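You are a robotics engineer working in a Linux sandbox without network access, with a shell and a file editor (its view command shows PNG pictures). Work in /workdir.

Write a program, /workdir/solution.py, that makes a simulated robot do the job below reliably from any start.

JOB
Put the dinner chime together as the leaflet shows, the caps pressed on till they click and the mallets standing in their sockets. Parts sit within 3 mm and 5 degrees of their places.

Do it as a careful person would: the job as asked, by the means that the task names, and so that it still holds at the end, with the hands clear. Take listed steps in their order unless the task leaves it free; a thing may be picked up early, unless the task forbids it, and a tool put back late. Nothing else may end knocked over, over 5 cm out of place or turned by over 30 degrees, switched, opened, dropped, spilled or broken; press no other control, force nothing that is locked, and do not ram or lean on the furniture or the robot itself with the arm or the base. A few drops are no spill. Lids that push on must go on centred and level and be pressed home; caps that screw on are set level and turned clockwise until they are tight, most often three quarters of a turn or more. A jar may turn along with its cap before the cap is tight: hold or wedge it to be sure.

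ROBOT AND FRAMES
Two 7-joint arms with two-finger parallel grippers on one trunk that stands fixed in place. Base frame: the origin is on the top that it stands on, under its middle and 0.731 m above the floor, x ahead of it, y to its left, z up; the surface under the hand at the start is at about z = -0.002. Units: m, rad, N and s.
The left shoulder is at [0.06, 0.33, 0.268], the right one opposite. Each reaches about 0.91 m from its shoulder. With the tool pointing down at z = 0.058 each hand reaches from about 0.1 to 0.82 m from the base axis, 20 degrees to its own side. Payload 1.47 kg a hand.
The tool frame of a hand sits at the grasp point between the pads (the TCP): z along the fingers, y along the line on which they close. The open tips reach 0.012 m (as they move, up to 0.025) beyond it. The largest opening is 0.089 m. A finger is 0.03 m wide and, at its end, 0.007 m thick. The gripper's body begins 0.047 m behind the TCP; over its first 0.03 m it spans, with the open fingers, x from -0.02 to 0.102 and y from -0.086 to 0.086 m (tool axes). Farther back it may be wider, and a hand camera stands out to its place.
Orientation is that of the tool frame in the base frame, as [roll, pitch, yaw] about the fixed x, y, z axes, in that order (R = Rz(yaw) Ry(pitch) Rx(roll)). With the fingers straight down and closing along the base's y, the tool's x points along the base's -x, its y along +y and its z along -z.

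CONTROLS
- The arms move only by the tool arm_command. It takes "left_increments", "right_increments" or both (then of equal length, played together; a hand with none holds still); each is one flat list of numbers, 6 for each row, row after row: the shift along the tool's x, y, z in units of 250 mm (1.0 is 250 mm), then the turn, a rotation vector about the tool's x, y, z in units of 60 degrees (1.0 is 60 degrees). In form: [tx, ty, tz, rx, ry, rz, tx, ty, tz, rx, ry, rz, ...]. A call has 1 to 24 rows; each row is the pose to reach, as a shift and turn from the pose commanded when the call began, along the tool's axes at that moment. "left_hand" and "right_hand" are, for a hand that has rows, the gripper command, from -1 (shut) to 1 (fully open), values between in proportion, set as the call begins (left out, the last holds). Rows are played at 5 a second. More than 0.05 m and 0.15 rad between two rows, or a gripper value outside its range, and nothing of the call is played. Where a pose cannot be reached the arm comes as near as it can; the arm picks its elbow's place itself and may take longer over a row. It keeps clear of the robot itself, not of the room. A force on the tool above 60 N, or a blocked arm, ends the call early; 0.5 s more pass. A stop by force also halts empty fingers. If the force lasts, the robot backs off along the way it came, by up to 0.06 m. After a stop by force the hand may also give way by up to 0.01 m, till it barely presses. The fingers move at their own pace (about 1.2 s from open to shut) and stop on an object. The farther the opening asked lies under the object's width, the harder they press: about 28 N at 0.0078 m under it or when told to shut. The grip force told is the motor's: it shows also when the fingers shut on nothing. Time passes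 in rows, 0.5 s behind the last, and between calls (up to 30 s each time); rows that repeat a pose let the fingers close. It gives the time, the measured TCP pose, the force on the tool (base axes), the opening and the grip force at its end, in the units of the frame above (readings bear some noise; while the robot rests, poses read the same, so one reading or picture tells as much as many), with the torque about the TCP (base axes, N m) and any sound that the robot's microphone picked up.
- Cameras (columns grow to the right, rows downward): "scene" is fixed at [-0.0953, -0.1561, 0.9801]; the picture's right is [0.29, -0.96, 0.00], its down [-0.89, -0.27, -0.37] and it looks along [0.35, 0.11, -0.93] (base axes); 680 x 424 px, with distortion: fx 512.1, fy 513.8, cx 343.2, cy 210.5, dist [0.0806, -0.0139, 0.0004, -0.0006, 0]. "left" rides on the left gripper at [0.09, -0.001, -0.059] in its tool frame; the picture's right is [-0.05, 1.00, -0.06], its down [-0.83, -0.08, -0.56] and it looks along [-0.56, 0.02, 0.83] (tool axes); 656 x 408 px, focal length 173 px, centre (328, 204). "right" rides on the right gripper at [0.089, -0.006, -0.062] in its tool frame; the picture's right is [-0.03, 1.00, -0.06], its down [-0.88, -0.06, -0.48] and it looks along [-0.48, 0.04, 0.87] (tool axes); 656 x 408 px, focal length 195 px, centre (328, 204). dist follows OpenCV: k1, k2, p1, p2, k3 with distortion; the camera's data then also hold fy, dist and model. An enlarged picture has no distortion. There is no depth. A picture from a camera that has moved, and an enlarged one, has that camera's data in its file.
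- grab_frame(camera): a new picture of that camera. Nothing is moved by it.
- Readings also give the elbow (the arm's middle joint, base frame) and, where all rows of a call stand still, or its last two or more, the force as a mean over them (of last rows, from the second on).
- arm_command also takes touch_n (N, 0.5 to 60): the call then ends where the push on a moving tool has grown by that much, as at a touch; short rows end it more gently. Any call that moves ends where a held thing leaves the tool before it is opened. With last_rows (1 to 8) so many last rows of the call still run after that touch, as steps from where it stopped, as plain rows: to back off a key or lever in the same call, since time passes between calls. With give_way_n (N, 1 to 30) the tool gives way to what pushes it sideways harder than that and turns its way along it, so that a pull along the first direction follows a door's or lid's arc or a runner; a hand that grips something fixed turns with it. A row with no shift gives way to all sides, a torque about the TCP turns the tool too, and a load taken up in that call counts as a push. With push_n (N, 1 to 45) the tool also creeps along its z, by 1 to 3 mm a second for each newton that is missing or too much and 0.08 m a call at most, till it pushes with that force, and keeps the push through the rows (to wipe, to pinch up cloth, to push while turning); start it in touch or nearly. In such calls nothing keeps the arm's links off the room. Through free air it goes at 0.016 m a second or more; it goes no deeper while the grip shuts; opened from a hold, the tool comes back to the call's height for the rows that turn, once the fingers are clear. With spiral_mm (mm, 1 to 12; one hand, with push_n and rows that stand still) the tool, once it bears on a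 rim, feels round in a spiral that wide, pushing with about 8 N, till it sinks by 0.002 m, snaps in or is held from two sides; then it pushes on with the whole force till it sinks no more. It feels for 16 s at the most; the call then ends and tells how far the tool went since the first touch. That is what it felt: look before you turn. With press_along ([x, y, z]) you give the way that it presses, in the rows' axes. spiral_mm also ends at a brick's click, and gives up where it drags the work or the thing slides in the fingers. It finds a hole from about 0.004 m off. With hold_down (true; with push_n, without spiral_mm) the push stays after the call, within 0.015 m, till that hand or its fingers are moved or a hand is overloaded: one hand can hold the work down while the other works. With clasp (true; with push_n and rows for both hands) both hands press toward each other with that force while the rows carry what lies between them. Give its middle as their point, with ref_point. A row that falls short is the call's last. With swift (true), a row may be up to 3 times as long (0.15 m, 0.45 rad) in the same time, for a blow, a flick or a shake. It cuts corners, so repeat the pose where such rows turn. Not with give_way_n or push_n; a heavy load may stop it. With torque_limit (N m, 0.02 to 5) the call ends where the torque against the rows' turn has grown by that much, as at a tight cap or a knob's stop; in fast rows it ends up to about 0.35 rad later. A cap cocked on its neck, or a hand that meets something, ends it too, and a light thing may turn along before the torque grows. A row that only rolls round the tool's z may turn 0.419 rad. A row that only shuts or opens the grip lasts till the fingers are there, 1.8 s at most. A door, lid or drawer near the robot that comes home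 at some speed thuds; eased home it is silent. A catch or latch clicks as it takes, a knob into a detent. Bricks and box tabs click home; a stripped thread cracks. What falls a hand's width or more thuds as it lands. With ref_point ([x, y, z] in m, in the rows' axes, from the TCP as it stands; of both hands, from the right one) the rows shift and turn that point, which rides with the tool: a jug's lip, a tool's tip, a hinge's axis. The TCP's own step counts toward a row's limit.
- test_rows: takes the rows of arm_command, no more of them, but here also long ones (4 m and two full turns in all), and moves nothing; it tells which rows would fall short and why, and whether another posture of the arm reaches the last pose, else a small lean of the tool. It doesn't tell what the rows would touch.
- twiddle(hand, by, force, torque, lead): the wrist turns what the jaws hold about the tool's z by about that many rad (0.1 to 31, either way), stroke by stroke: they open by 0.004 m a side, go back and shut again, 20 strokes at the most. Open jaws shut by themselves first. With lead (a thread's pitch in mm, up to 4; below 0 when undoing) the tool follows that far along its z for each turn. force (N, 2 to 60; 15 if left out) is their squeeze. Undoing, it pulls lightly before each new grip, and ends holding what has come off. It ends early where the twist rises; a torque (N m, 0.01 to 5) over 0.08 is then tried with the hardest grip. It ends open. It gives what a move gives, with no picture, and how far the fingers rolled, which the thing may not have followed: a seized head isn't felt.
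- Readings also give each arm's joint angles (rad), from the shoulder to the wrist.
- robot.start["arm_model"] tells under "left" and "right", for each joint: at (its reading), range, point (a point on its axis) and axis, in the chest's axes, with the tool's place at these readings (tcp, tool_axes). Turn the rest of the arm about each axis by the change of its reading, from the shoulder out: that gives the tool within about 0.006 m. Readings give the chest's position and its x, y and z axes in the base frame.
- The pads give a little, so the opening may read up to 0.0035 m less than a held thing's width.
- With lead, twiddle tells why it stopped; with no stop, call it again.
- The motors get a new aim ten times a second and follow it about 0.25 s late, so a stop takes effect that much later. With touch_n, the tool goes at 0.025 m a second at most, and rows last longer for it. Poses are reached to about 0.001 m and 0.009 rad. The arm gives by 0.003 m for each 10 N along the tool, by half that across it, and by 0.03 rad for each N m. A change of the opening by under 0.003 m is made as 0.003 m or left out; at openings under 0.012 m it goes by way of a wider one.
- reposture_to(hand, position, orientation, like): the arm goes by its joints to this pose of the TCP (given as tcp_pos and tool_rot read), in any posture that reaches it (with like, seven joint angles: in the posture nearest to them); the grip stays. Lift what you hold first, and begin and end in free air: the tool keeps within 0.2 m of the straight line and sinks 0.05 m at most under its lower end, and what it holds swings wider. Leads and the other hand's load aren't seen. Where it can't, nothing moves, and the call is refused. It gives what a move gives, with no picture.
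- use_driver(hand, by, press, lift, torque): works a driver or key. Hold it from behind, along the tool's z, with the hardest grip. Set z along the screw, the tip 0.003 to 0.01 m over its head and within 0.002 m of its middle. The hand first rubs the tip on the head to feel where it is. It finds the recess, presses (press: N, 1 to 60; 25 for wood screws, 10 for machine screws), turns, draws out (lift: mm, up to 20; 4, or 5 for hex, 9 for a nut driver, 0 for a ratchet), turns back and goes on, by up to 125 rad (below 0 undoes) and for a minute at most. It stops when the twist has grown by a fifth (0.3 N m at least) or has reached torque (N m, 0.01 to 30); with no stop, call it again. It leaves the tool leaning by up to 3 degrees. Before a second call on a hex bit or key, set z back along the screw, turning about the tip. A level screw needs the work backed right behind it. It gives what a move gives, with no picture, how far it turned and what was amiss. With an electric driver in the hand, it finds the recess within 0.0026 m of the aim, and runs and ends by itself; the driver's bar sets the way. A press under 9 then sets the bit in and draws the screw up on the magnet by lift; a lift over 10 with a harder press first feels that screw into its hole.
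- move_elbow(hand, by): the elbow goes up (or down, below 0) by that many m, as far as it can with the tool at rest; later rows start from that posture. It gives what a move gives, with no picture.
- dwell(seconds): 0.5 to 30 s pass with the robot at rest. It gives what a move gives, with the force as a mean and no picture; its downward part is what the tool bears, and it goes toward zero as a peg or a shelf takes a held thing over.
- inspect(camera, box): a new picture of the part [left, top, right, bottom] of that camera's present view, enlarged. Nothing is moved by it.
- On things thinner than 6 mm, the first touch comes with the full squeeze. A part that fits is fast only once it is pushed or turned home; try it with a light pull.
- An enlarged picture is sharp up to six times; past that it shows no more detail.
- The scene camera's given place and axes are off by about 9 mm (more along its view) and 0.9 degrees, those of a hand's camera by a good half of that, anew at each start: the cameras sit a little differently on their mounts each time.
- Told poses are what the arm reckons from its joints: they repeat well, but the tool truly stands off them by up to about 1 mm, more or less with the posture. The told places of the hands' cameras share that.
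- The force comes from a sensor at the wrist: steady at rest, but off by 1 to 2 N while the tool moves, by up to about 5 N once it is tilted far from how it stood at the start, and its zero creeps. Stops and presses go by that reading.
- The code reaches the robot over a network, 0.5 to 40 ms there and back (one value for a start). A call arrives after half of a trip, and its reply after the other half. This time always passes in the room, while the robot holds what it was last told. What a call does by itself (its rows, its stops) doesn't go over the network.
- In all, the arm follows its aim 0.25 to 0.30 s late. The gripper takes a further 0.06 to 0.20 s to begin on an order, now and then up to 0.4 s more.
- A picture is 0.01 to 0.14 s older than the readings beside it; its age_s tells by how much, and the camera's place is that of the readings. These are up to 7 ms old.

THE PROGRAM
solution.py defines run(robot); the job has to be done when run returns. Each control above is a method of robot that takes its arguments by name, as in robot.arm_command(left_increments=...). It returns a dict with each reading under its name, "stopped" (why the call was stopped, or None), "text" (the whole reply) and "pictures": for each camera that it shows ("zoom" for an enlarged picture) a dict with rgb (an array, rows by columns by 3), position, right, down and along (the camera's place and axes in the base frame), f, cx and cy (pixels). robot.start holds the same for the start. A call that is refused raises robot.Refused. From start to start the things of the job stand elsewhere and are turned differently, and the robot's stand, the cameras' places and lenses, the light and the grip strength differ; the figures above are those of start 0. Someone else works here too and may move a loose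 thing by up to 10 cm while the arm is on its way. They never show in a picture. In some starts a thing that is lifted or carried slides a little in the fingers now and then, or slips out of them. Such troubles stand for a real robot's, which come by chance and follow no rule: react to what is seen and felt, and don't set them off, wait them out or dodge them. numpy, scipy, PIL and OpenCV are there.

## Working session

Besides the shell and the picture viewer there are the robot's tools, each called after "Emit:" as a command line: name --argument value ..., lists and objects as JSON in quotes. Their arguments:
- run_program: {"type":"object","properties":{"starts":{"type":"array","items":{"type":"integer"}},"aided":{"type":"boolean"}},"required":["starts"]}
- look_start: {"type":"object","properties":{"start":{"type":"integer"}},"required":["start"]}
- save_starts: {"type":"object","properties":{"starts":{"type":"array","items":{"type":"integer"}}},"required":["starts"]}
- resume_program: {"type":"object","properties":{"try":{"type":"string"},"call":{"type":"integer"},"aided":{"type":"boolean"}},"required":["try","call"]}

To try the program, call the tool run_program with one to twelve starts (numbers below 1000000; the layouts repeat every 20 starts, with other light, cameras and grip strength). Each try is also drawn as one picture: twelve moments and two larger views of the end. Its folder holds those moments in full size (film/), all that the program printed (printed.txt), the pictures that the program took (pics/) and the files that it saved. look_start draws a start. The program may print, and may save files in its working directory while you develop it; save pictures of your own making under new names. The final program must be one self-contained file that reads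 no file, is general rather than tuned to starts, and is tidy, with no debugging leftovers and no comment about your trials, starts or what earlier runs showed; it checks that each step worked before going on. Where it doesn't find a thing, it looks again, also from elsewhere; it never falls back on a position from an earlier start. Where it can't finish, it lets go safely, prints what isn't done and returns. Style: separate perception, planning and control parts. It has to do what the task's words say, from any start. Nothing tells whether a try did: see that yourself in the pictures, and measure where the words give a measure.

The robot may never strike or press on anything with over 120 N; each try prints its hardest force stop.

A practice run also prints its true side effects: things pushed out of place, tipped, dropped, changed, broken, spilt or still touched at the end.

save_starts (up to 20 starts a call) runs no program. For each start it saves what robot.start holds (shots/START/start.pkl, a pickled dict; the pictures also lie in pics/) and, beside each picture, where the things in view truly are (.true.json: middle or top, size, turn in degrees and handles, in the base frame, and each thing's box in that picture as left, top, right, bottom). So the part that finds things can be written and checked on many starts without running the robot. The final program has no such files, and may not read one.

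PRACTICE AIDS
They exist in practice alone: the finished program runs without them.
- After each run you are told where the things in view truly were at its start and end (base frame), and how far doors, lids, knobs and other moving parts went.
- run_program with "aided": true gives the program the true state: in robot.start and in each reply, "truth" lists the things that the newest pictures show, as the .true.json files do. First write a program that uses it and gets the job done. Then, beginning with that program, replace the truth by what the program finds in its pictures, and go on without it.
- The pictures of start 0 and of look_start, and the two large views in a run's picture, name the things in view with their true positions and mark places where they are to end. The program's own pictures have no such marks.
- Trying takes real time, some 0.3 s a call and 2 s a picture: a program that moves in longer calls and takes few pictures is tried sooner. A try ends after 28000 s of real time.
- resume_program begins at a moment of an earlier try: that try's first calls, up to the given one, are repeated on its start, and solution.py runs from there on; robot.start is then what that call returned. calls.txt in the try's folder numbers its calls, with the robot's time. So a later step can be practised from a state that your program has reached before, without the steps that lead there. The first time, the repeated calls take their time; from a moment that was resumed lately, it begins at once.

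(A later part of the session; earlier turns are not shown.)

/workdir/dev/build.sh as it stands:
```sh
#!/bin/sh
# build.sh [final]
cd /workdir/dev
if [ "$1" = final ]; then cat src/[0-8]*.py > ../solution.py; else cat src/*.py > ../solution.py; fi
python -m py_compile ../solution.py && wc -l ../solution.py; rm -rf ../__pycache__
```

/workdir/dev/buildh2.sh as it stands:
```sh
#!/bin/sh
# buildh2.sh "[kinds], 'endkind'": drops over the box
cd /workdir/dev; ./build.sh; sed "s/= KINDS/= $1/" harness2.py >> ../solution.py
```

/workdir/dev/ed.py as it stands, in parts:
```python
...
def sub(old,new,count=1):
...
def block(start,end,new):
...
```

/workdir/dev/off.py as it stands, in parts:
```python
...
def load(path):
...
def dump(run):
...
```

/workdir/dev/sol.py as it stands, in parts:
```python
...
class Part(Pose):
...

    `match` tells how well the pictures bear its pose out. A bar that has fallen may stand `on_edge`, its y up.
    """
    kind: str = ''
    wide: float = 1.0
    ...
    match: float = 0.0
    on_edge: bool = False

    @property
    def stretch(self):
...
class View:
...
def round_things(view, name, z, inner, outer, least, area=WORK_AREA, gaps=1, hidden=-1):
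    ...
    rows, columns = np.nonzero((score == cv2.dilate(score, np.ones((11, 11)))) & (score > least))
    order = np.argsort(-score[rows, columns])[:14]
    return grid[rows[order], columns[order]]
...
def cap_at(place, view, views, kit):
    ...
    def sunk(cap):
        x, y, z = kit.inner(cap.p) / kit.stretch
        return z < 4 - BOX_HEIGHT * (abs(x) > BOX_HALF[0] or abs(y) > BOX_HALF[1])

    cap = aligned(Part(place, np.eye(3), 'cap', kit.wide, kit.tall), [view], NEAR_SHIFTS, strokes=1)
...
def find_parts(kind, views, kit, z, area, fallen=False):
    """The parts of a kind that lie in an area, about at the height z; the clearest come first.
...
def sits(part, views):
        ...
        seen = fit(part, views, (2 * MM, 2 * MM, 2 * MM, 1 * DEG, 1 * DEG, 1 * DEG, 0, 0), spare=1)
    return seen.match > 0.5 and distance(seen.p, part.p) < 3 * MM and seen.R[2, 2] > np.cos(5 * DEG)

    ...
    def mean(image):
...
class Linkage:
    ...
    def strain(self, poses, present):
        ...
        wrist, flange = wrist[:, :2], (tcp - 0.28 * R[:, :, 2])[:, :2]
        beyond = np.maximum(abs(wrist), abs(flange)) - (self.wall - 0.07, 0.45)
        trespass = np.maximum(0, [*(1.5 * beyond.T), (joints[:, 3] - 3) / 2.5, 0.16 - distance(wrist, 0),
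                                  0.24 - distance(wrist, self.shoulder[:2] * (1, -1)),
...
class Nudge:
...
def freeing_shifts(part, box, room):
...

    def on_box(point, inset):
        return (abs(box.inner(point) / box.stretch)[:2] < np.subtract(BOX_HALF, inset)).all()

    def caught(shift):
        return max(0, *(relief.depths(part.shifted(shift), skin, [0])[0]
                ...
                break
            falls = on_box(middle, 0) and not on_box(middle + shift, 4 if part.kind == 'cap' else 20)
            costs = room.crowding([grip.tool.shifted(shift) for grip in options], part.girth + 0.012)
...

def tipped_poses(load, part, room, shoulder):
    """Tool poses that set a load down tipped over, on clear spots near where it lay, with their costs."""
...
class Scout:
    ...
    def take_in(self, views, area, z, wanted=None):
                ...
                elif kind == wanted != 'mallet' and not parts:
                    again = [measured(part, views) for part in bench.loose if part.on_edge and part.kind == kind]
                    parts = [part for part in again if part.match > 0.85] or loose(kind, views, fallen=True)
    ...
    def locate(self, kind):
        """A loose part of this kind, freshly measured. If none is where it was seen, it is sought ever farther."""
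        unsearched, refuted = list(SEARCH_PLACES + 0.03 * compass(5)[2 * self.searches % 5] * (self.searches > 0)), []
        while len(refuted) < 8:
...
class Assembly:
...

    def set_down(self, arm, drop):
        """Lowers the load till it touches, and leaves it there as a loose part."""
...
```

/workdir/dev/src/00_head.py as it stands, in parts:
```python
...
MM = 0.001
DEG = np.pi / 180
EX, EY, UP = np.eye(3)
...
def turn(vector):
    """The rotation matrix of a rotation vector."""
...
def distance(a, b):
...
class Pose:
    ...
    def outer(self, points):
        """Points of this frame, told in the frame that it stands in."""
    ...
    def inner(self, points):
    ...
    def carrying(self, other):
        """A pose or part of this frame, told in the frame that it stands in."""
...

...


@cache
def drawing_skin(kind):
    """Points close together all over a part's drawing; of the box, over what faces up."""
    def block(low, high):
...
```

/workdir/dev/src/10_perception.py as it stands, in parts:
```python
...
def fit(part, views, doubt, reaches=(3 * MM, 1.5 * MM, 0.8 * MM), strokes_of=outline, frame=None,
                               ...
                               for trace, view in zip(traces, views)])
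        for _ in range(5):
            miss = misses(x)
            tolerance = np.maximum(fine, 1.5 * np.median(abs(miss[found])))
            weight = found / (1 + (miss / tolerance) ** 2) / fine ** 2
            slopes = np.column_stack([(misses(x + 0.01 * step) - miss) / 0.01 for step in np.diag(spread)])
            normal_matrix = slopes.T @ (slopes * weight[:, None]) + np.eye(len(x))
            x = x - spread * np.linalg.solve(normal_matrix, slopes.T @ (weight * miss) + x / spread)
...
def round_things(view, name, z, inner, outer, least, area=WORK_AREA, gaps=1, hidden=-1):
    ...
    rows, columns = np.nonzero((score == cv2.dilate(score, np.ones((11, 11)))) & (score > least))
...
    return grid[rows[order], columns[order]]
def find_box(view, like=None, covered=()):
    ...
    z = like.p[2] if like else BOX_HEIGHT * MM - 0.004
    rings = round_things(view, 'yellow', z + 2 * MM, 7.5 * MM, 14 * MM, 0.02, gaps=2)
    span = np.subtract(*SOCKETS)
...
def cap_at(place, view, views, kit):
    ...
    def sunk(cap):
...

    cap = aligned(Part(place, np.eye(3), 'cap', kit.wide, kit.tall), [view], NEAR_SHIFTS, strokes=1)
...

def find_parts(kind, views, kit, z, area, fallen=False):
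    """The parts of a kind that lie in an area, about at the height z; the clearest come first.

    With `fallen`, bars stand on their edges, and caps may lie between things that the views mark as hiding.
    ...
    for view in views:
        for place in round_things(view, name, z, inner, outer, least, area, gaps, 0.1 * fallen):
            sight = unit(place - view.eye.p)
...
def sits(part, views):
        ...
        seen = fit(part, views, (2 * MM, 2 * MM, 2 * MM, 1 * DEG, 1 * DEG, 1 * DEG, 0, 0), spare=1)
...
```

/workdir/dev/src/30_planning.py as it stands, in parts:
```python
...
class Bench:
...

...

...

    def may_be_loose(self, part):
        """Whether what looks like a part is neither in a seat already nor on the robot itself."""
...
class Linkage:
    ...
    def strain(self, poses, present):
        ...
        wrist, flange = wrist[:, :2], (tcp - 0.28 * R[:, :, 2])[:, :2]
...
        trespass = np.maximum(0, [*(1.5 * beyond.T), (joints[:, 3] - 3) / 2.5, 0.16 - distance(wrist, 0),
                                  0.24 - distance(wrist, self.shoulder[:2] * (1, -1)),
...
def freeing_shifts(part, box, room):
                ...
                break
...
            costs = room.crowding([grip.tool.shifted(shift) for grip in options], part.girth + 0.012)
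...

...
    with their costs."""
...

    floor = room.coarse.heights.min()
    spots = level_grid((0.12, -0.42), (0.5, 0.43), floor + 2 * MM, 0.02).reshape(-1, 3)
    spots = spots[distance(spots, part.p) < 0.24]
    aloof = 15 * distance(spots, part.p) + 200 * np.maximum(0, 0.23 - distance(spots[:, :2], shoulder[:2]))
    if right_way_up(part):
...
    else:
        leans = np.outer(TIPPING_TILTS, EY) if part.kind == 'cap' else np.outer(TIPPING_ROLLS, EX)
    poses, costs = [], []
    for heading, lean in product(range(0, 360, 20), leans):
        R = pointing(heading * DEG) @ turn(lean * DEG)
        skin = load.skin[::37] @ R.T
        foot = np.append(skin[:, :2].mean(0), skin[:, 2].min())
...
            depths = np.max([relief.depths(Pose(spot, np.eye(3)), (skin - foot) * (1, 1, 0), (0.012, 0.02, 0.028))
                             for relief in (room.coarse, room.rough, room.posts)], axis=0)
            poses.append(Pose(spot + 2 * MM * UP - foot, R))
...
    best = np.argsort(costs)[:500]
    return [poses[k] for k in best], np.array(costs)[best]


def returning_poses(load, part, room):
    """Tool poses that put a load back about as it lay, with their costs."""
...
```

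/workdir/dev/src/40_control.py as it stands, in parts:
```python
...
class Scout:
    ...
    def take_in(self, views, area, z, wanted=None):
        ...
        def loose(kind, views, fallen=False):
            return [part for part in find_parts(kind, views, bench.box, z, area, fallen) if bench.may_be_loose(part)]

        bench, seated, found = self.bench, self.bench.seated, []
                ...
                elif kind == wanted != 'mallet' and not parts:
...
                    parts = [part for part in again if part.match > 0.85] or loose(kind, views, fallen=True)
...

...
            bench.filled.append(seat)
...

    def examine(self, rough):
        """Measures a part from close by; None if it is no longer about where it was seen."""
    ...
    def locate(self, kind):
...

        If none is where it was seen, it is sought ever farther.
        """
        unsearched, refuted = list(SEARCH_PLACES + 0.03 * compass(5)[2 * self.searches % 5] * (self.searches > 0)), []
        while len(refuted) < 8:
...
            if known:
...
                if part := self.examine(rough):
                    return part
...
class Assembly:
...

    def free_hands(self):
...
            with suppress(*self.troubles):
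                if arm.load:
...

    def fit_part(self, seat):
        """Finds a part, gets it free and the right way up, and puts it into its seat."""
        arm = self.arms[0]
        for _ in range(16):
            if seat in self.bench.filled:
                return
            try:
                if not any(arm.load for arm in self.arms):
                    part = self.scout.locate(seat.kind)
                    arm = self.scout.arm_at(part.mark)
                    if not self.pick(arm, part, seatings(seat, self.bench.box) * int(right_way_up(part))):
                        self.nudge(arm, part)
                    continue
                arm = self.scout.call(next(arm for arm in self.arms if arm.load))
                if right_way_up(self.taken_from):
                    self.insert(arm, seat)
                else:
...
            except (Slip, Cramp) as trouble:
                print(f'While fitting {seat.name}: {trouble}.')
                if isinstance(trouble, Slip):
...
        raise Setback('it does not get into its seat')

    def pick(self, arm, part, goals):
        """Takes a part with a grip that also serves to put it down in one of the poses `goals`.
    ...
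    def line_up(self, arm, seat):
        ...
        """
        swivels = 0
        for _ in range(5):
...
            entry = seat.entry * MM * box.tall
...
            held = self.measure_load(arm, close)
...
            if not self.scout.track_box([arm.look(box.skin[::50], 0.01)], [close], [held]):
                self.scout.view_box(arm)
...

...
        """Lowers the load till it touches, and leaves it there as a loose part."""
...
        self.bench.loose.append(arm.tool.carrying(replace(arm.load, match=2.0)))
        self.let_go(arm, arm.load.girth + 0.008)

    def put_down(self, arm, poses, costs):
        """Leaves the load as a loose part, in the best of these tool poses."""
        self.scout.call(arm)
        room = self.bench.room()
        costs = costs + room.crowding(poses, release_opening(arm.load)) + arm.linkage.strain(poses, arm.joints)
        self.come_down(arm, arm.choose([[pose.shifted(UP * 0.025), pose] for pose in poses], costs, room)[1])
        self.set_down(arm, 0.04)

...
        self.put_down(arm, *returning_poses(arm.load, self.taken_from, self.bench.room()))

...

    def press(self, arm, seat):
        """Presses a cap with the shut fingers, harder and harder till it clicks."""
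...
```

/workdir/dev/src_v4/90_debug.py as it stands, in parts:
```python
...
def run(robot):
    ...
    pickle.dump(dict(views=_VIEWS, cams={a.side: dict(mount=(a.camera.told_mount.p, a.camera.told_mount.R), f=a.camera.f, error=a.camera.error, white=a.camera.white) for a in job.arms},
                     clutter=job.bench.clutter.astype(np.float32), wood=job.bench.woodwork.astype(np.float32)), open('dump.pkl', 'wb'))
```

```bash
cd /workdir/dev && diff -rq src src_v4; cat > e53.py <<'E'
from ed import *
sub("order = np.argsort(-score[rows, columns])[:14]","order = np.argsort(-score[rows, columns])[:30 if name == 'dark' else 14]")
sub("""    return seen.match > 0.5 and distance(seen.p, part.p) < 3 * MM and seen.R[2, 2] > np.cos(5 * DEG)""",
"""    return (seen.match > (0.4 if part.kind == 'mallet' else 0.5)
            and distance(seen.p, part.p) < 3 * MM and seen.R[2, 2] > np.cos(5 * DEG))""")
# the hand's tip keeps off the wall too
sub("""        beyond = np.maximum(abs(wrist), abs(flange)) - (self.wall - 0.07, 0.45)
""","""        beyond = np.max([abs(wrist), abs(flange), tcp[:, :2] * (1, 0)], axis=0) - (self.wall - 0.07, 0.45)
""")
# parking
block("def tipped_poses(","def returning_poses(",'''def parking_poses(load, part, room, shoulder):
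    """Tool poses that set a load down on clear spots near where it lay, turned toward the right way up,
    with their costs."""
    def askew(lean):
        rise = (pointing(0) @ turn(lean * DEG) @ load.R)[2, 2]
        return {'cap': 1 - rise, 'mallet': abs(rise)}.get(part.kind, 1 - abs(rise))

    floor = room.coarse.heights.min()
    spots = level_grid((0.12, -0.42), (0.5, 0.43), floor + 2 * MM, 0.02).reshape(-1, 3)
    spots = spots[distance(spots, part.p) < 0.24]
    aloof = 15 * distance(spots, part.p) + 200 * np.maximum(0, 0.23 - distance(spots[:, :2], shoulder[:2]))
    if right_way_up(part):
        leans = sorted(np.outer(range(-30, 61, 15), EY), key=askew)[:3]
    else:
        leans = np.outer(TIPPING_TILTS, EY) if part.kind == 'cap' else np.outer(TIPPING_ROLLS, EX)
    poses, costs = [], []
    for heading, lean in product(range(0, 360, 20), leans):
        R = pointing(heading * DEG) @ turn(lean * DEG)
        skin = load.skin[::37] @ R.T
        foot = np.append(skin[:, :2].mean(0), skin[:, 2].min())
        for spot, cost in zip(spots, aloof + 60 * askew(lean)):
            depths = np.max([relief.depths(Pose(spot, np.eye(3)), (skin - foot) * (1, 1, 0), (0.012, 0.02, 0.028))
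                             for relief in (room.coarse, room.rough, room.posts)], axis=0)
            poses.append(Pose(spot + 2 * MM * UP - foot, R))
            costs.append(cost + (depths > 0) @ (100, 5, 2) + 100 * (depths[0] > 0.016))
    best = np.argsort(costs)[:500]
    return [poses[k] for k in best], np.array(costs)[best]


''')
block("    def free_hands(self):","    def pick(self",'''    def free_hands(self):
        """Puts what a hand still holds back where it was taken, else on a clear spot, else down where it is."""
        for arm, way_out in product(self.arms, (self.put_back, self.park, self.park, self.set_down)):
            with suppress(*self.troubles):
                if arm.load:
                    way_out(arm)

    def fit_part(self, seat):
        """Finds a part, gets it free and the right way up, and puts it into its seat."""
        arm = self.arms[0]
        for _ in range(16):
            if seat in self.bench.filled:
                return
            try:
                if not any(arm.load for arm in self.arms):
                    part = self.scout.locate(seat.kind)
                    arm = self.scout.arm_at(part.mark)
                    if not self.pick(arm, part, seatings(seat, self.bench.box) * int(right_way_up(part))):
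                        self.nudge(arm, part)
                    continue
                arm = self.scout.call(next(arm for arm in self.arms if arm.load))
                if right_way_up(self.taken_from):
                    self.insert(arm, seat)
                else:
                    self.park(arm)
            except (Slip, Cramp) as trouble:
                print(f'While fitting {seat.name}: {trouble}.')
                if isinstance(trouble, Slip):
                    self.scout.follow_fall(arm, seat)
        raise Setback('it does not get into its seat')

''')
block("    def set_down(self, arm, drop):","    def press(self",'''    def set_down(self, arm, depth=0.3):
        """Lowers the load till it touches, and leaves it there as a loose part."""
        arm.feel(-UP * min(depth, arm.aim.p[2] - self.bench.table), 4)
        self.bench.loose.append(arm.tool.carrying(replace(arm.load, match=2.0)))
        self.let_go(arm, arm.load.girth + 0.008)

    def put_down(self, arm, poses, costs):
        """Leaves the load as a loose part, in the best of these tool poses."""
        self.scout.call(arm)
        room = self.bench.room()
        costs = costs + room.crowding(poses, release_opening(arm.load)) + arm.linkage.strain(poses, arm.joints)
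        self.come_down(arm, arm.choose([[pose.shifted(UP * 0.025), pose] for pose in poses], costs, room)[1])
        self.set_down(arm, 0.04)

    def put_back(self, arm):
        self.put_down(arm, *returning_poses(arm.load, self.taken_from, self.bench.room()))

    def park(self, arm):
        self.put_down(arm, *parking_poses(arm.load, self.taken_from, self.bench.room(), arm.linkage.shoulder))

''')
# a load that keeps turning
sub("""        for _ in range(5):
            held, box = arm.tool.carrying(arm.load), self.bench.box
            entry = seat.entry * MM * box.tall
            close = arm.look(np.vstack([held.skin[::20], box.at(seat.place)]), 0.012)
            held = self.measure_load(arm, close)
""","""        swivels = 0
        for _ in range(5):
            expected, box = arm.tool.carrying(arm.load), self.bench.box
            entry = seat.entry * MM * box.tall
            close = arm.look(np.vstack([expected.skin[::20], box.at(seat.place)]), 0.012)
            held = self.measure_load(arm, close)
            swivels += held.R[:, 2] @ expected.R[:, 2] < np.cos(6 * DEG)
            if swivels > 1:
                self.set_down(arm)
                raise Setback('it keeps turning in the fingers')
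""")
# after a fall
sub("""    def examine(self, rough):""",'''    def follow_fall(self, arm, seat):
        """Looks where a part has fallen that was on its way to this seat. A mallet may even stand in it."""
        bench, place = self.bench, arm.tool.p
        if seat in MALLET_SEATS and distance(place[:2], bench.box.at(seat.place)[:2]) < 0.05:
            bench.filled.append(seat)
            self.audit(arm)
        if seat not in bench.filled:
            self.look_round(place, seat.kind)
            if bench.by_box(place) and not any(bench.by_box(part.mark) for part in bench.loose_of(seat.kind)):
                self.look_at(bench.box.skin[::50], 0.03, 0.26, seat.kind)

    def examine(self, rough):''')
sub('''        """A loose part of this kind, freshly measured. If none is where it was seen, it is sought ever farther."""
''','''        """A loose part of this kind, freshly measured: first one that may be in the way at the box.

        If none is where it was seen, it is sought ever farther.
        """
''')
sub("""            known = [part for part in self.bench.loose
                     if part.kind == kind and all(distance(part.mark, place) > 0.01 for place in refuted)]
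            if known:
                rough = max(known, key=lambda part: part.match)
""","""            known = [part for part in self.bench.loose_of(kind)
                     if all(distance(part.mark, place) > 0.01 for place in refuted)]
            if known:
                rough = max(known, key=lambda part: part.match + (len(refuted) < 3 and self.bench.by_box(part.mark)))
""")
sub("""                    again = [measured(part, views) for part in bench.loose if part.on_edge and part.kind == kind]""",
"""                    again = [measured(part, views) for part in bench.loose_of(kind) if part.on_edge]""")
sub("""    def may_be_loose(self, part):""",'''    def loose_of(self, kind):
        return [part for part in self.loose if part.kind == kind]

    def by_box(self, point):
        return over_box(self.box, point, -25)

    def may_be_loose(self, part):''')
sub("""    def on_box(point, inset):
        return (abs(box.inner(point) / box.stretch)[:2] < np.subtract(BOX_HALF, inset)).all()

""","")
sub("""falls = on_box(middle, 0) and not on_box(middle + shift, 4 if part.kind == 'cap' else 20)""","""falls = over_box(box, middle) and not over_box(box, middle + shift, 4 if part.kind == 'cap' else 20)""")
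sub("""        x, y, z = kit.inner(cap.p) / kit.stretch
        return z < 4 - BOX_HEIGHT * (abs(x) > BOX_HALF[0] or abs(y) > BOX_HALF[1])
""","""        return cap.p[2] < kit.at((0, 0, 4 if over_box(kit, cap.p) else 4 - BOX_HEIGHT))[2]
""")
sub("""@cache
def drawing_skin""",'''def over_box(box, point, inset=0):
    """Whether a point lies over or under the box's top, and so many mm within its edges."""
    return bool((abs(box.inner(point) / box.stretch)[:2] < np.subtract(BOX_HALF, inset)).all())


@cache
def drawing_skin''')
E
python e53.py && ./build.sh && grep -n 'tipped_poses\|tip_over' src/*.py
```

```text
2243 ../solution.py
```

```bash
cd /workdir/dev && cat > e54.py <<'E'
from ed import *
sub('''    `match` tells how well the pictures bear its pose out. A bar that has fallen may stand `on_edge`, its y up.
''','''    `match` tells how well the pictures bear its pose out. A bar that has fallen may stand `on_edge`, its y up.
    A part that is `due` is taken before the others of its kind.
''')
sub("    on_edge: bool = False\n","    on_edge: bool = False\n    due: bool = False\n")
sub("match=2.0","due=True",2)
sub('''        """A loose part of this kind, freshly measured: first one that may be in the way at the box.

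        If none is where it was seen, it is sought ever farther.
        """
''','''        """A loose part of this kind, freshly measured. If none is where it was seen, it is sought ever farther."""
''')
sub("part.match + (len(refuted) < 3 and self.bench.by_box(part.mark)))","(part.due, part.match))")
block("    def follow_fall(","    def examine(",'''    def follow_fall(self, arm, seat):
        """Looks where a part has fallen that was on its way to this seat.

        A mallet may even stand in it. Whatever else lies by the box may be in the way, and is due next.
        """
        def by_box():
            return [part for part in bench.loose_of(seat.kind) if over_box(bench.box, part.skin.mean(0), -25)]

        bench, place = self.bench, arm.tool.p
        if seat in MALLET_SEATS and distance(place[:2], bench.box.at(seat.place)[:2]) < 0.05:
            bench.filled.append(seat)
            self.audit(arm)
        if seat not in bench.filled:
            self.look_round(place, seat.kind)
            if over_box(bench.box, place, -25) and not by_box():
                self.look_at(bench.box.skin[::50], 0.03, 0.26, seat.kind)
            bench.loose = [replace(part, due=part in by_box()) for part in bench.loose]

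''')
sub('''    def by_box(self, point):
        return over_box(self.box, point, -25)

''','')
E
python e54.py && ./build.sh && cat > t64.py <<'E'
from t43 import *
import sol,inspect,re
src=inspect.getsource(sol.round_things)
for path in sorted(glob.glob('/workdir/runs/0[34][067]*/dump.pkl')):
    run=path.split('/')[-2]
    L=[l for l in open(path.replace('dump.pkl','log.txt')) if ' survey ' in l]
    ks=sorted({int(l.split()[2][1:]) for l in L})
    if not ks: continue
    d,cams,V=dump(run); res=[]
    for n in (14,30):
        exec(src.replace("30 if name == 'dark' else 14",str(n)),sol.__dict__); t=time.time(); real=0; ph=[]
        for k in ks:
            side=V[k].side; o=1 if side=='left' else -1
            vs=[V[j] for j in range(k-7,k+1) if V[j].side==side and V[j].f>V[j].camera.f*1.01][-3:]
            b=bench_of(d,vs[0]); area=np.column_stack([(0,.66), sorted((-0.12*o,.66*o))])
            T=[np.array(t['centre']) for v in vs for t in v.truth or [] if t['name']=='bar cap']
            for p in find_parts('cap',vs,b.box,b.table+.02,area):
                if not b.may_be_loose(p): continue
                if any(distance(p.p,c)<.008 for c in T) or not vs[0].truth and p.match>.9: real+=1
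                else: ph.append((round(p.match,2),over_box(b.box,p.p,-25)))
        res.append(f'{real} {ph} {time.time()-t:.0f}s')
    print(run,' | '.join(res),flush=True)
E
python t64.py
```

```text
2246 ../solution.py
030_start128 4 [] 10s | 4 [] 19s
036_start151 4 [(0.89, True)] 9s | 4 [(0.89, True), (0.87, False), (0.86, False), (0.86, False), (0.84, False), (0.84, False), (0.83, False)] 20s
036_start153 4 [(0.88, True), (0.83, False)] 8s | 4 [(0.88, True), (0.83, False)] 17s
036_start154 4 [(0.81, False), (0.79, False)] 11s | 4 [(0.81, False), (0.79, False)] 20s
036_start158 2 [(0.82, False), (0.82, False)] 8s | 2 [(0.82, False), (0.82, False), (0.82, False)] 15s
036_start159 4 [(0.8, True)] 7s | 4 [(0.8, True)] 12s
036_start161 4 [(0.89, False), (0.88, False), (0.86, False), (0.79, False)] 11s | 4 [(0.89, False), (0.88, False), (0.86, False), (0.79, False)] 20s
037_start163 4 [] 8s | 4 [] 18s
037_start164 4 [(0.88, True), (0.97, False)] 8s | 4 [(0.88, True), (0.97, False)] 16s
037_start166 4 [(0.86, True)] 7s | 4 [(0.86, True)] 15s
037_start172 4 [(0.84, False)] 8s | 4 [(0.84, False)] 16s
040_start175 4 [] 9s | 4 [] 15s
040_start176 4 [(0.83, False)] 9s | 4 [(0.84, False), (0.83, False), (0.79, False), (0.79, False)] 22s
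040_start180 3 [(0.82, True), (0.78, False), (1.0, False), (0.81, False)] 11s | 3 [(0.82, True), (0.78, False), (1.0, False), (0.81, False)] 19s
040_start185 4 [(0.86, False), (0.85, False), (0.85, False), (0.82, False), (0.81, False), (0.81, False)] 10s | 4 [(0.86, False), (0.85, False), (0.85, False), (0.82, False), (0.81, False), (0.81, False), (0.8, False)] 18s
```

```bash
cd /workdir/dev && cat > e55.py <<'E'
from ed import *
sub("order = np.argsort(-score[rows, columns])[:30 if name == 'dark' else 14]","order = np.argsort(-score[rows, columns])")
sub("7.5 * MM, 14 * MM, 0.02, gaps=2)","7.5 * MM, 14 * MM, 0.02, gaps=2)[:14]")
sub('''def find_parts(kind, views, kit, z, area, fallen=False):
    """The parts of a kind that lie in an area, about at the height z; the clearest come first.
''','''def find_parts(kind, views, kit, z, area, leads, fallen=False):
    """The parts of a kind that lie in an area, about at the height z, from so many `leads` in each view.
''')
sub("least, area, gaps, 0.1 * fallen):","least, area, gaps, 0.1 * fallen)[:leads]:")
sub("""            return [part for part in find_parts(kind, views, bench.box, z, area, fallen) if bench.may_be_loose(part)]
""","""            parts = find_parts(kind, views, bench.box, z, area, 30 if kind == wanted == 'cap' else 14, fallen)
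            return [part for part in parts if bench.may_be_loose(part)]
""")
E
python e55.py && ./build.sh && python resume.py 040_start185 354 end.py; cat end.py
```

```text
2247 ../solution.py
333858 ['the green bar', 'the red bar', 'the yellow bar']


# ---- practice harness: opens the fingers over the box (never part of the final file) ----
_DROPS = dict(rng=None, left=None)
_DROP_KINDS, _END = [], 'cap'
_move0 = Arm.move
def _move(s, *poses):
    if _DROPS['rng'] is None:
        _DROPS['rng'] = np.random.default_rng(int(s.robot.start['pictures']['left']['rgb'].sum()))
        _DROPS['left'] = list(_DROP_KINDS)
    rng = _DROPS['rng']
    if s.load and len(poses) > 6 and s.load.kind in _DROPS['left'] and right_way_up(_JOB[0].taken_from):
        box = _JOB[0].bench.box
        fine = [(k, p) for k in range(2, len(poses) - 2) for p in between(poses[k], poses[k + 1], 0.005, 0.03)]
        fine = [(k, p) for k, p in fine if (abs(box.inner(p.p) / box.stretch)[:2] < np.add(BOX_HALF, 25)).all()]
        if fine:
            _DROPS['left'].remove(s.load.kind)
            k, p = fine[int(rng.integers(len(fine)))]
            _log('HARNESS drop', s.load.kind, box.inner(p.p) * 1000)
            s.play(list(poses[:k + 1]) + [p])
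            s.open_to(0.035 if s.load.kind == 'mallet' else s.width + 0.007)
            s.play([s.aim.shifted(UP * 0.02)])
            s.open_to(0)
            s.check_load()
            poses = poses[k + 1:]
    return _move0(s, *poses)
Arm.move = _move
_fit0 = Assembly.fit_part
def _fit(s, seat):
    if seat.kind == _END: raise SystemError('end of the practice')
    return _fit0(s, seat)
Assembly.fit_part = _fit
```

```bash
cd /workdir/dev && python resume.py 040_start185 356 end.py
```

```text
334062 ['the green bar', 'the red bar', 'the yellow bar']
```

Emit:
resume_program --try "040_start185" --call 356 --aided true

```text
start 185: the program ran to its end; ended at 682 s after 45 calls; force stops 0; side effects: none; picture: runs/041_start185/film.png
truly, at the start (base frame, m): chime box middle [0.263, -0.069, 0.021], turned -88.0 degrees; red spot tone bar middle [0.285, 0.221, 0.006], turned 103.0 degrees; yellow spot tone bar middle [0.313, 0.169, 0.006], turned 103.0 degrees; green spot tone bar middle [0.295, 0.311, 0.006], turned 102.0 degrees; blue spot tone bar middle [0.276, 0.263, 0.006], turned 104.0 degrees; chime mallet middle [0.316, -0.285, 0.008], turned -86.0 degrees; chime mallet middle [0.319, -0.335, 0.008], turned -86.0 degrees; bar cap middle [0.243, -0.259, 0.003], turned -179.0 degrees; bar cap middle [0.185, -0.248, -0.003], turned 123.0 degrees; bar cap middle [0.335, -0.246, 0.003], turned -122.0 degrees; bar cap middle [0.373, -0.245, 0.003], turned -107.0 degrees; leaflet middle [0.54, -0.002, 0.107], turned -86.0 degrees; mallet tray middle [0.322, -0.285, 0.0], turned -86.0 degrees; yellow t-shirt middle [0.464, -0.491, 0.023], its own corners (two of the hem, then the upper outer ends) [[0.454, -0.418, -0.005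], [0.466, -0.485, -0.005], [0.375, -0.543, -0.005], [0.531, -0.436, -0.005]], the middle of its top edge [0.447, -0.571, -0.001], 20% lying open; clothes basket middle [0.455, -0.489, 0.028], turned -176.0 degrees; bar tray middle [0.297, 0.24, -0.004], turned -77.0 degrees
truly, at the end (base frame, m): chime box middle [0.263, -0.069, 0.021], turned -88.0 degrees; red spot tone bar middle [0.26, 0.013, 0.038], turned -88.0 degrees; yellow spot tone bar middle [0.262, -0.033, 0.038], turned 92.0 degrees; green spot tone bar middle [0.263, -0.082, 0.038], turned 92.0 degrees; blue spot tone bar middle [0.266, -0.129, 0.038], turned 92.0 degrees; chime mallet middle [0.316, -0.285, 0.008], turned -86.0 degrees; chime mallet middle [0.319, -0.335, 0.008], turned -86.0 degrees; bar cap middle [0.243, -0.259, 0.003], turned -179.0 degrees; bar cap middle [0.185, -0.248, -0.003], turned 123.0 degrees; bar cap middle [0.335, -0.246, 0.003], turned -122.0 degrees; bar cap middle [0.373, -0.245, 0.003], turned -107.0 degrees; leaflet middle [0.54, -0.002, 0.107], turned -86.0 degrees; mallet tray middle [0.322, -0.285, 0.0], turned -86.0 degrees; yellow t-shirt middle [0.464, -0.491, 0.023], its own corners (two of the hem, then the upper outer ends) [[0.454, -0.418, -0.005], [0.466, -0.485, -0.005], [0.375, -0.543, -0.005], [0.531, -0.436, -0.005]], the middle of its top edge [0.447, -0.571, -0.001], 20% lying open; clothes basket middle [0.455, -0.489, 0.028], turned -176.0 degrees; bar tray middle [0.297, 0.24, -0.004], turned -77.0 degrees
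While fitting the blue bar: it keeps turning in the fingers.
CRASH SystemError('end of the practice')
clock 682 calls 401 views 12 cpu 4
```

```bash
cd /workdir/dev && ./buildh2.sh "['cap','mallet'], None" && cat rep.py | head -30
```

```text
2247 ../solution.py
import sys,glob,re
from collections import Counter
N=int(sys.argv[2]) if len(sys.argv)>2 else 14
for r in sorted(glob.glob(f'/workdir/runs/{sys.argv[1]}'),key=lambda r:int(r.split('start')[-1])):
    L=[re.sub(' +',' ',l).strip() for l in open(r+'/log.txt')]
    print('==',r.split('/')[-1]); seen=Counter(); out=[]; tries=[]; n=0
    for l in L:
        if ' held ' in l: n+=1
        if 'SEATED' in l: tries.append(n); n=0
        m=re.search(r' m(\d\.\d\d) ',l); m=float(m[1]) if m else 1
        e=re.search(r'err\[(.*?)\]',l); e=max(abs(float(x)) for x in e[1].split()) if e else 0
        c=re.search(r'cost([\d.]+) rank(\d+)',l)
        mv=re.search(r'moved \[(.*?)\] \[(.*?)\]',l); mv=max(abs(float(x)) for x in (mv[1]+' '+mv[2]).split()) if mv else 0
        if any(w in l for w in ('seek','clock','put together','ROUND','Not done','left the tool')): continue
        if ' survey' in l: show=e>6
        else: show=m<0.62 or e>2.2 or mv>2.5 or any(w in l for w in ('PRINT','NUDGED','HANDED','UNWOUND','SET DOWN','REFUSED')) or ('reply' in l and 'snap' not in l) or 'examine None' in l or c and (float(c[1])>30 or int(c[2])>2) or ' False' in l and 'feel' not in l
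        key=' '.join(l.split()[3:5])+(l[-25:] if 'PRINT' in l else '')
        if show:
            seen[key]+=1
            if seen[key]<=2: out.append(re.sub(r' q\[.*|PRINT While | tall\S+','',l.split(' ',1)[1])[:140])
    print('\n'.join(out[:N]+[f'looks per seat {tries}']))
```

Emit:
run_program --starts '[176,180,175,185]' --aided true

```text
start 176: the program ran to its end; ended at 1068 s after 651 calls; force stops 0; side effects: none; picture: runs/042_start176/film.png
truly, at the start (base frame, m): chime box middle [0.179, 0.064, 0.031], turned 106.0 degrees; red spot tone bar middle [0.248, 0.313, 0.015], turned 88.0 degrees; yellow spot tone bar middle [0.267, 0.363, 0.015], turned 85.0 degrees; green spot tone bar middle [0.272, 0.42, 0.015], turned -84.0 degrees; blue spot tone bar middle [0.268, 0.265, 0.015], turned 88.0 degrees; chime mallet middle [0.236, -0.215, 0.017], turned -101.0 degrees; chime mallet middle [0.236, -0.249, 0.017], turned -104.0 degrees; bar cap middle [0.091, -0.21, 0.006], turned -157.0 degrees; bar cap middle [0.097, -0.128, 0.006], turned 90.0 degrees; bar cap middle [0.268, -0.16, 0.011], turned -23.0 degrees; bar cap middle [0.339, -0.186, 0.011], turned 163.0 degrees; leaflet middle [0.501, 0.074, 0.134], turned -92.0 degrees; mallet tray middle [0.254, -0.201, 0.008], turned -104.0 degrees; bar tray middle [0.27, 0.342, 0.005], turned -92.0 degrees
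truly, at the end (base frame, m): chime box middle [0.179, 0.064, 0.031], turned 106.0 degrees; red spot tone bar middle [0.202, -0.017, 0.049], turned 106.0 degrees; yellow spot tone bar middle [0.189, 0.03, 0.049], turned 106.0 degrees; green spot tone bar middle [0.175, 0.076, 0.049], turned -75.0 degrees; blue spot tone bar middle [0.163, 0.124, 0.049], turned 105.0 degrees; chime mallet middle [0.102, 0.139, 0.087], turned 93.0 degrees; chime mallet middle [0.173, 0.16, 0.087], turned 82.0 degrees; bar cap middle [0.147, 0.018, 0.062], turned 177.0 degrees; bar cap middle [0.154, -0.03, 0.062], turned -6.0 degrees; bar cap middle [0.129, 0.114, 0.062], turned 13.0 degrees; bar cap middle [0.138, 0.066, 0.062], turned 60.0 degrees; yellow t-shirt middle [0.359, -0.441, 0.033], its own corners (two of the hem, then the upper outer ends) [[0.359, -0.364, 0.003], [0.363, -0.434, 0.003], [0.262, -0.484, 0.003], [0.436, -0.392, 0.003]], the middle of its top edge [0.334, -0.52, 0.007], 20% lying open; clothes basket middle [0.35, -0.438, 0.035], turned 177.0 degrees; bar tray middle [0.27, 0.342, 0.005], turned -92.0 degrees; mallet tray middle [0.254, -0.201, 0.008], turned -104.0 degrees; leaflet middle [0.501, 0.074, 0.134], turned -92.0 degrees
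While fitting the cap of the red bar: it has slipped out of the fingers.
While fitting the first mallet: it has slipped out of the fingers.
The chime is put together.
clock 1068 calls 651 views 151 cpu 82

start 180: the program ran to its end; ended at 1150 s after 655 calls; force stops 0; side effects: none; picture: runs/042_start180/film.png
truly, at the start (base frame, m): chime box middle [0.324, -0.02, 0.031], turned -86.0 degrees; red spot tone bar middle [0.262, 0.231, 0.014], turned 92.0 degrees; yellow spot tone bar middle [0.248, 0.18, 0.014], turned 87.0 degrees; green spot tone bar middle [0.265, 0.342, 0.014], turned 86.0 degrees; blue spot tone bar middle [0.272, 0.289, 0.014], turned -85.0 degrees; chime mallet middle [0.307, -0.283, 0.017], turned -85.0 degrees; chime mallet middle [0.311, -0.337, 0.017], turned -85.0 degrees; bar cap middle [0.301, -0.168, 0.005], turned -82.0 degrees; bar cap middle [0.23, -0.241, 0.011], turned 49.0 degrees; bar cap middle [0.329, -0.212, 0.011], turned -113.0 degrees; bar cap middle [0.399, -0.219, 0.011], turned 154.0 degrees; leaflet middle [0.538, 0.011, 0.118], turned -89.0 degrees; mallet tray middle [0.313, -0.283, 0.008], turned -85.0 degrees; bar tray middle [0.262, 0.257, 0.004], turned -88.0 degrees
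truly, at the end (base frame, m): chime box middle [0.324, -0.02, 0.031], turned -86.0 degrees; red spot tone bar middle [0.318, 0.068, 0.049], turned -85.0 degrees; yellow spot tone bar middle [0.322, 0.018, 0.049], turned 94.0 degrees; green spot tone bar middle [0.326, -0.033, 0.049], turned -85.0 degrees; blue spot tone bar middle [0.33, -0.085, 0.049], turned 94.0 degrees; chime mallet middle [0.392, -0.111, 0.087], turned -26.0 degrees; chime mallet middle [0.312, -0.119, 0.087], turned 9.0 degrees; bar cap middle [0.367, 0.021, 0.062], turned 101.0 degrees; bar cap middle [0.369, 0.073, 0.062], turned -174.0 degrees; bar cap middle [0.366, -0.03, 0.062], turned -89.0 degrees; bar cap middle [0.365, -0.082, 0.062], turned -172.0 degrees; mallet tray middle [0.313, -0.283, 0.008], turned -85.0 degrees; yellow t-shirt middle [0.469, -0.504, 0.032], its own corners (two of the hem, then the upper outer ends) [[0.459, -0.429, 0.003], [0.471, -0.497, 0.003], [0.378, -0.557, 0.003], [0.538, -0.447, 0.003]], the middle of its top edge [0.452, -0.586, 0.006], 21% lying open; clothes basket middle [0.459, -0.502, 0.037], turned -176.0 degrees; bar tray middle [0.262, 0.257, 0.004], turned -88.0 degrees
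While fitting the cap of the red bar: it has slipped out of the fingers.
While fitting the cap of the yellow bar: it has slipped out of the fingers.
While fitting the cap of the yellow bar: it is no longer where it was seen.
While fitting the cap of the yellow bar: it has slipped out of the fingers.
While fitting the first mallet: it has slipped out of the fingers.
While fitting the second mallet: the fingers did not get round it.
The chime is put together.
clock 1150 calls 655 views 166 cpu 116

start 175: the program ran to its end; ended at 987 s after 631 calls; force stops 0; side effects: none; picture: runs/042_start175/film.png
truly, at the start (base frame, m): chime box middle [0.287, -0.051, 0.029], turned -79.0 degrees; red spot tone bar middle [0.256, 0.187, 0.014], turned -89.0 degrees; yellow spot tone bar middle [0.253, 0.289, 0.014], turned 95.0 degrees; green spot tone bar middle [0.26, 0.14, 0.014], turned -83.0 degrees; blue spot tone bar middle [0.255, 0.24, 0.014], turned 96.0 degrees; chime mallet middle [0.298, -0.335, 0.016], turned -84.0 degrees; chime mallet middle [0.303, -0.386, 0.016], turned -84.0 degrees; bar cap middle [0.207, -0.211, 0.004], turned -96.0 degrees; bar cap middle [0.315, -0.192, 0.004], turned 3.0 degrees; bar cap middle [0.147, -0.29, 0.004], turned 96.0 degrees; bar cap middle [0.355, -0.266, 0.01], turned -113.0 degrees; leaflet middle [0.505, 0.007, 0.126], turned -84.0 degrees; mallet tray middle [0.304, -0.335, 0.007], turned -84.0 degrees; yellow t-shirt middle [0.441, -0.546, 0.031], its own corners (two of the hem, then the upper outer ends) [[0.431, -0.472, 0.002], [0.444, -0.539, 0.002], [0.352, -0.6, 0.002], [0.51, -0.488, 0.002]], the middle of its top edge [0.426, -0.626, 0.006], 20% lying open; clothes basket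 middle [0.432, -0.544, 0.034], turned -175.0 degrees; bar tray middle [0.254, 0.211, 0.004], turned -85.0 degrees
truly, at the end (base frame, m): chime box middle [0.288, -0.051, 0.029], turned -80.0 degrees; red spot tone bar middle [0.272, 0.032, 0.046], turned -80.0 degrees; yellow spot tone bar middle [0.282, -0.016, 0.046], turned -79.0 degrees; green spot tone bar middle [0.291, -0.064, 0.046], turned -79.0 degrees; blue spot tone bar middle [0.3, -0.113, 0.046], turned -80.0 degrees; chime mallet middle [0.361, -0.136, 0.082], turned 25.0 degrees; chime mallet middle [0.287, -0.146, 0.082], turned 57.0 degrees; bar cap middle [0.333, -0.106, 0.058], turned -128.0 degrees; bar cap middle [0.321, 0.041, 0.058], turned 13.0 degrees; bar cap middle [0.324, -0.008, 0.058], turned -13.0 degrees; bar cap middle [0.329, -0.057, 0.058], turned -102.0 degrees; mallet tray middle [0.304, -0.335, 0.007], turned -84.0 degrees; yellow t-shirt middle [0.441, -0.546, 0.031], its own corners (two of the hem, then the upper outer ends) [[0.431, -0.472, 0.002], [0.444, -0.539, 0.002], [0.352, -0.6, 0.002], [0.51, -0.488, 0.002]], the middle of its top edge [0.426, -0.626, 0.006], 20% lying open; clothes basket middle [0.432, -0.544, 0.034], turned -175.0 degrees; bar tray middle [0.254, 0.211, 0.004], turned -85.0 degrees
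While fitting the cap of the red bar: it has slipped out of the fingers.
While fitting the first mallet: it has slipped out of the fingers.
The chime is put together.
clock 988 calls 631 views 143 cpu 76

start 185: the program ran to its end; ended at 1254 s after 714 calls; force stops 0; side effects: none; picture: runs/042_start185/film.png
truly, at the start (base frame, m): chime box middle [0.263, -0.069, 0.021], turned -88.0 degrees; red spot tone bar middle [0.285, 0.221, 0.006], turned 103.0 degrees; yellow spot tone bar middle [0.313, 0.169, 0.006], turned 103.0 degrees; green spot tone bar middle [0.295, 0.311, 0.006], turned 102.0 degrees; blue spot tone bar middle [0.276, 0.263, 0.006], turned 104.0 degrees; chime mallet middle [0.316, -0.285, 0.008], turned -86.0 degrees; chime mallet middle [0.319, -0.335, 0.008], turned -86.0 degrees; bar cap middle [0.243, -0.259, 0.003], turned -179.0 degrees; bar cap middle [0.185, -0.248, -0.003], turned 123.0 degrees; bar cap middle [0.335, -0.246, 0.003], turned -122.0 degrees; bar cap middle [0.373, -0.245, 0.003], turned -107.0 degrees; leaflet middle [0.54, -0.002, 0.107], turned -86.0 degrees; mallet tray middle [0.322, -0.285, 0.0], turned -86.0 degrees; yellow t-shirt middle [0.464, -0.491, 0.023], its own corners (two of the hem, then the upper outer ends) [[0.454, -0.418, -0.005], [0.466, -0.485, -0.005], [0.375, -0.543, -0.005], [0.531, -0.436, -0.005]], the middle of its top edge [0.447, -0.571, -0.001], 20% lying open; clothes basket middle [0.455, -0.489, 0.028], turned -176.0 degrees; bar tray middle [0.297, 0.24, -0.004], turned -77.0 degrees
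truly, at the end (base frame, m): chime box middle [0.263, -0.069, 0.021], turned -88.0 degrees; red spot tone bar middle [0.26, 0.013, 0.038], turned 92.0 degrees; yellow spot tone bar middle [0.262, -0.035, 0.038], turned 92.0 degrees; green spot tone bar middle [0.264, -0.082, 0.038], turned 92.0 degrees; blue spot tone bar middle [0.265, -0.129, 0.038], turned 92.0 degrees; chime mallet middle [0.246, -0.159, 0.074], turned -154.0 degrees; chime mallet middle [0.321, -0.158, 0.074], turned 40.0 degrees; bar cap middle [0.307, 0.015, 0.05], turned -173.0 degrees; bar cap middle [0.299, -0.127, 0.05], turned -138.0 degrees; bar cap middle [0.301, -0.08, 0.05], turned -79.0 degrees; bar cap middle [0.304, -0.032, 0.051], turned -65.0 degrees; yellow t-shirt middle [0.464, -0.491, 0.023], its own corners (two of the hem, then the upper outer ends) [[0.454, -0.418, -0.005], [0.466, -0.485, -0.005], [0.375, -0.543, -0.005], [0.531, -0.436, -0.005]], the middle of its top edge [0.447, -0.571, -0.001], 20% lying open; mallet tray middle [0.324, -0.288, 0.0], turned -87.0 degrees; clothes basket middle [0.455, -0.489, 0.028], turned -176.0 degrees; bar tray middle [0.297, 0.24, -0.004], turned -77.0 degrees
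While fitting the cap of the red bar: it has slipped out of the fingers.
While fitting the cap of the red bar: the fingers did not get round it.
While fitting the cap of the blue bar: the fingers did not get round it.
While fitting the cap of the blue bar: it has slipped out of the fingers.
While fitting the first mallet: it has slipped out of the fingers.
The chime is put together.
clock 1254 calls 714 views 183 cpu 181
```

```bash
cd /workdir/dev; cat > t65.py <<'E'
from off import *
np.set_printoptions(precision=1)
for path in sorted(glob.glob(f'/workdir/runs/{sys.argv[1]}/dump.pkl')):
    run=path.split('/')[-2]
    if 'put together' not in open(path.replace('dump.pkl','printed.txt')).read(): continue
    d=pickle.load(open(path,'rb')); e=d['views'][-1]
    if not e['truth']: continue
    T=e['truth']; B=[t for t in T if t['name']=='chime box'][0]; box=Part(**e['box'])
    wide=box.wide
    tb=replace(box,p=np.r_[B['centre'][:2],box.p[2]],R=turn(UP*np.radians(B['yaw'])))
    s=''
    for seat in MALLET_SEATS:
        c=tb.at(np.add(seat.place,(0,0,80))); t=min((t for t in T if t['name']=='chime mallet'),key=lambda t:distance(c,t['centre']))
        s+=f"  {distance(c[:2],np.array(t['centre'][:2]))*1000:.1f}mm {t.get('tilt')}deg dz{(t['centre'][2]-c[2])*1000:.0f}"
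    o=[]
    for seat in BAR_SEATS+CAP_SEATS:
        c=tb.at(seat.place); n='bar cap' if seat.kind=='cap' else seat.kind+' spot tone bar'
        o.append(min(distance(c[:2],np.array(t['centre'][:2])) for t in T if t['name']==n)*1000)
    print(run,s,f' bars{max(o[:4]):.1f} caps{max(o[4:]):.1f}')
print(B, t)
E
python t65.py '0[2-4]*'
```

```text
020_start8   1.0mm 0deg dz-0  2.1mm 1deg dz-0  bars1.1 caps0.7
021_start1   2.9mm 2deg dz-0  1.7mm 2deg dz-0  bars1.0 caps0.7
022_start10   0.5mm 0deg dz-0  2.8mm 3deg dz-0  bars0.9 caps1.0
022_start12   2.2mm 2deg dz0  1.6mm 2deg dz0  bars0.6 caps1.0
022_start9   0.5mm 0deg dz1  0.6mm 1deg dz1  bars0.7 caps0.8
023_start11   1.2mm 0deg dz-0  0.9mm 0deg dz-0  bars0.8 caps1.1
023_start13   2.8mm 2deg dz1  1.0mm 1deg dz1  bars1.2 caps0.4
023_start14   1.7mm 2deg dz-0  2.5mm 3deg dz-0  bars1.1 caps0.9
023_start15   1.7mm 2deg dz-0  2.5mm 2deg dz-0  bars2.0 caps1.7
023_start16   0.9mm 0deg dz0  0.8mm 0deg dz0  bars1.6 caps1.1
023_start18   1.5mm 2deg dz0  2.0mm 2deg dz0  bars0.8 caps1.8
023_start19   3.5mm 2deg dz0  1.0mm 0deg dz0  bars1.5 caps0.8
023_start7   2.7mm 2deg dz1  0.9mm 0deg dz1  bars1.6 caps0.7
026_start105   2.2mm 3deg dz1  1.4mm 0deg dz1  bars0.9 caps1.0
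028_start104   0.6mm 0deg dz0  2.5mm 2deg dz0  bars1.7 caps0.7
029_start107   2.1mm 2deg dz0  2.4mm 2deg dz0  bars1.2 caps0.7
029_start109   1.5mm 2deg dz1  2.7mm 2deg dz1  bars1.6 caps1.0
029_start110   3.1mm 2deg dz0  0.9mm 1deg dz0  bars1.1 caps1.1
035_start148   3.0mm 2deg dz-1  3.0mm 2deg dz-1  bars0.7 caps1.0
036_start151   1.5mm 2deg dz0  2.4mm 3deg dz0  bars1.8 caps0.9
036_start153   0.5mm 0deg dz0  1.4mm 2deg dz0  bars1.7 caps0.3
036_start154   0.5mm 0deg dz0  1.8mm 3deg dz0  bars1.3 caps0.8
036_start158   2.8mm 3deg dz0  2.2mm 2deg dz0  bars1.9 caps1.8
036_start159   3.7mm 3deg dz0  2.0mm 1deg dz0  bars0.9 caps0.8
036_start161   0.8mm 1deg dz-0  3.9mm 2deg dz-0  bars1.7 caps0.9
042_start175   2.3mm 3deg dz0  1.5mm 1deg dz0  bars1.5 caps0.9
042_start176   2.8mm 2deg dz-1  2.0mm 1deg dz-1  bars1.2 caps1.1
042_start180   3.8mm 3deg dz-0  0.9mm 1deg dz-0  bars1.5 caps1.1
042_start185   0.3mm 0deg dz0  2.6mm 2deg dz0  bars0.7 caps1.0
{'name': 'chime box', 'centre': [0.263, -0.069, 0.021], 'size': [0.223, 0.163, 0.062], 'yaw': -88.0, 'tilt': 0, 'foot_top_z': [-0.01, 0.052]} {'name': 'chime mallet', 'centre': [0.246, -0.159, 0.074], 'size': [0.022, 0.022, 0.143], 'yaw': -154.0, 'tilt': 2, 'foot_top_z': [0.002, 0.146]}
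```

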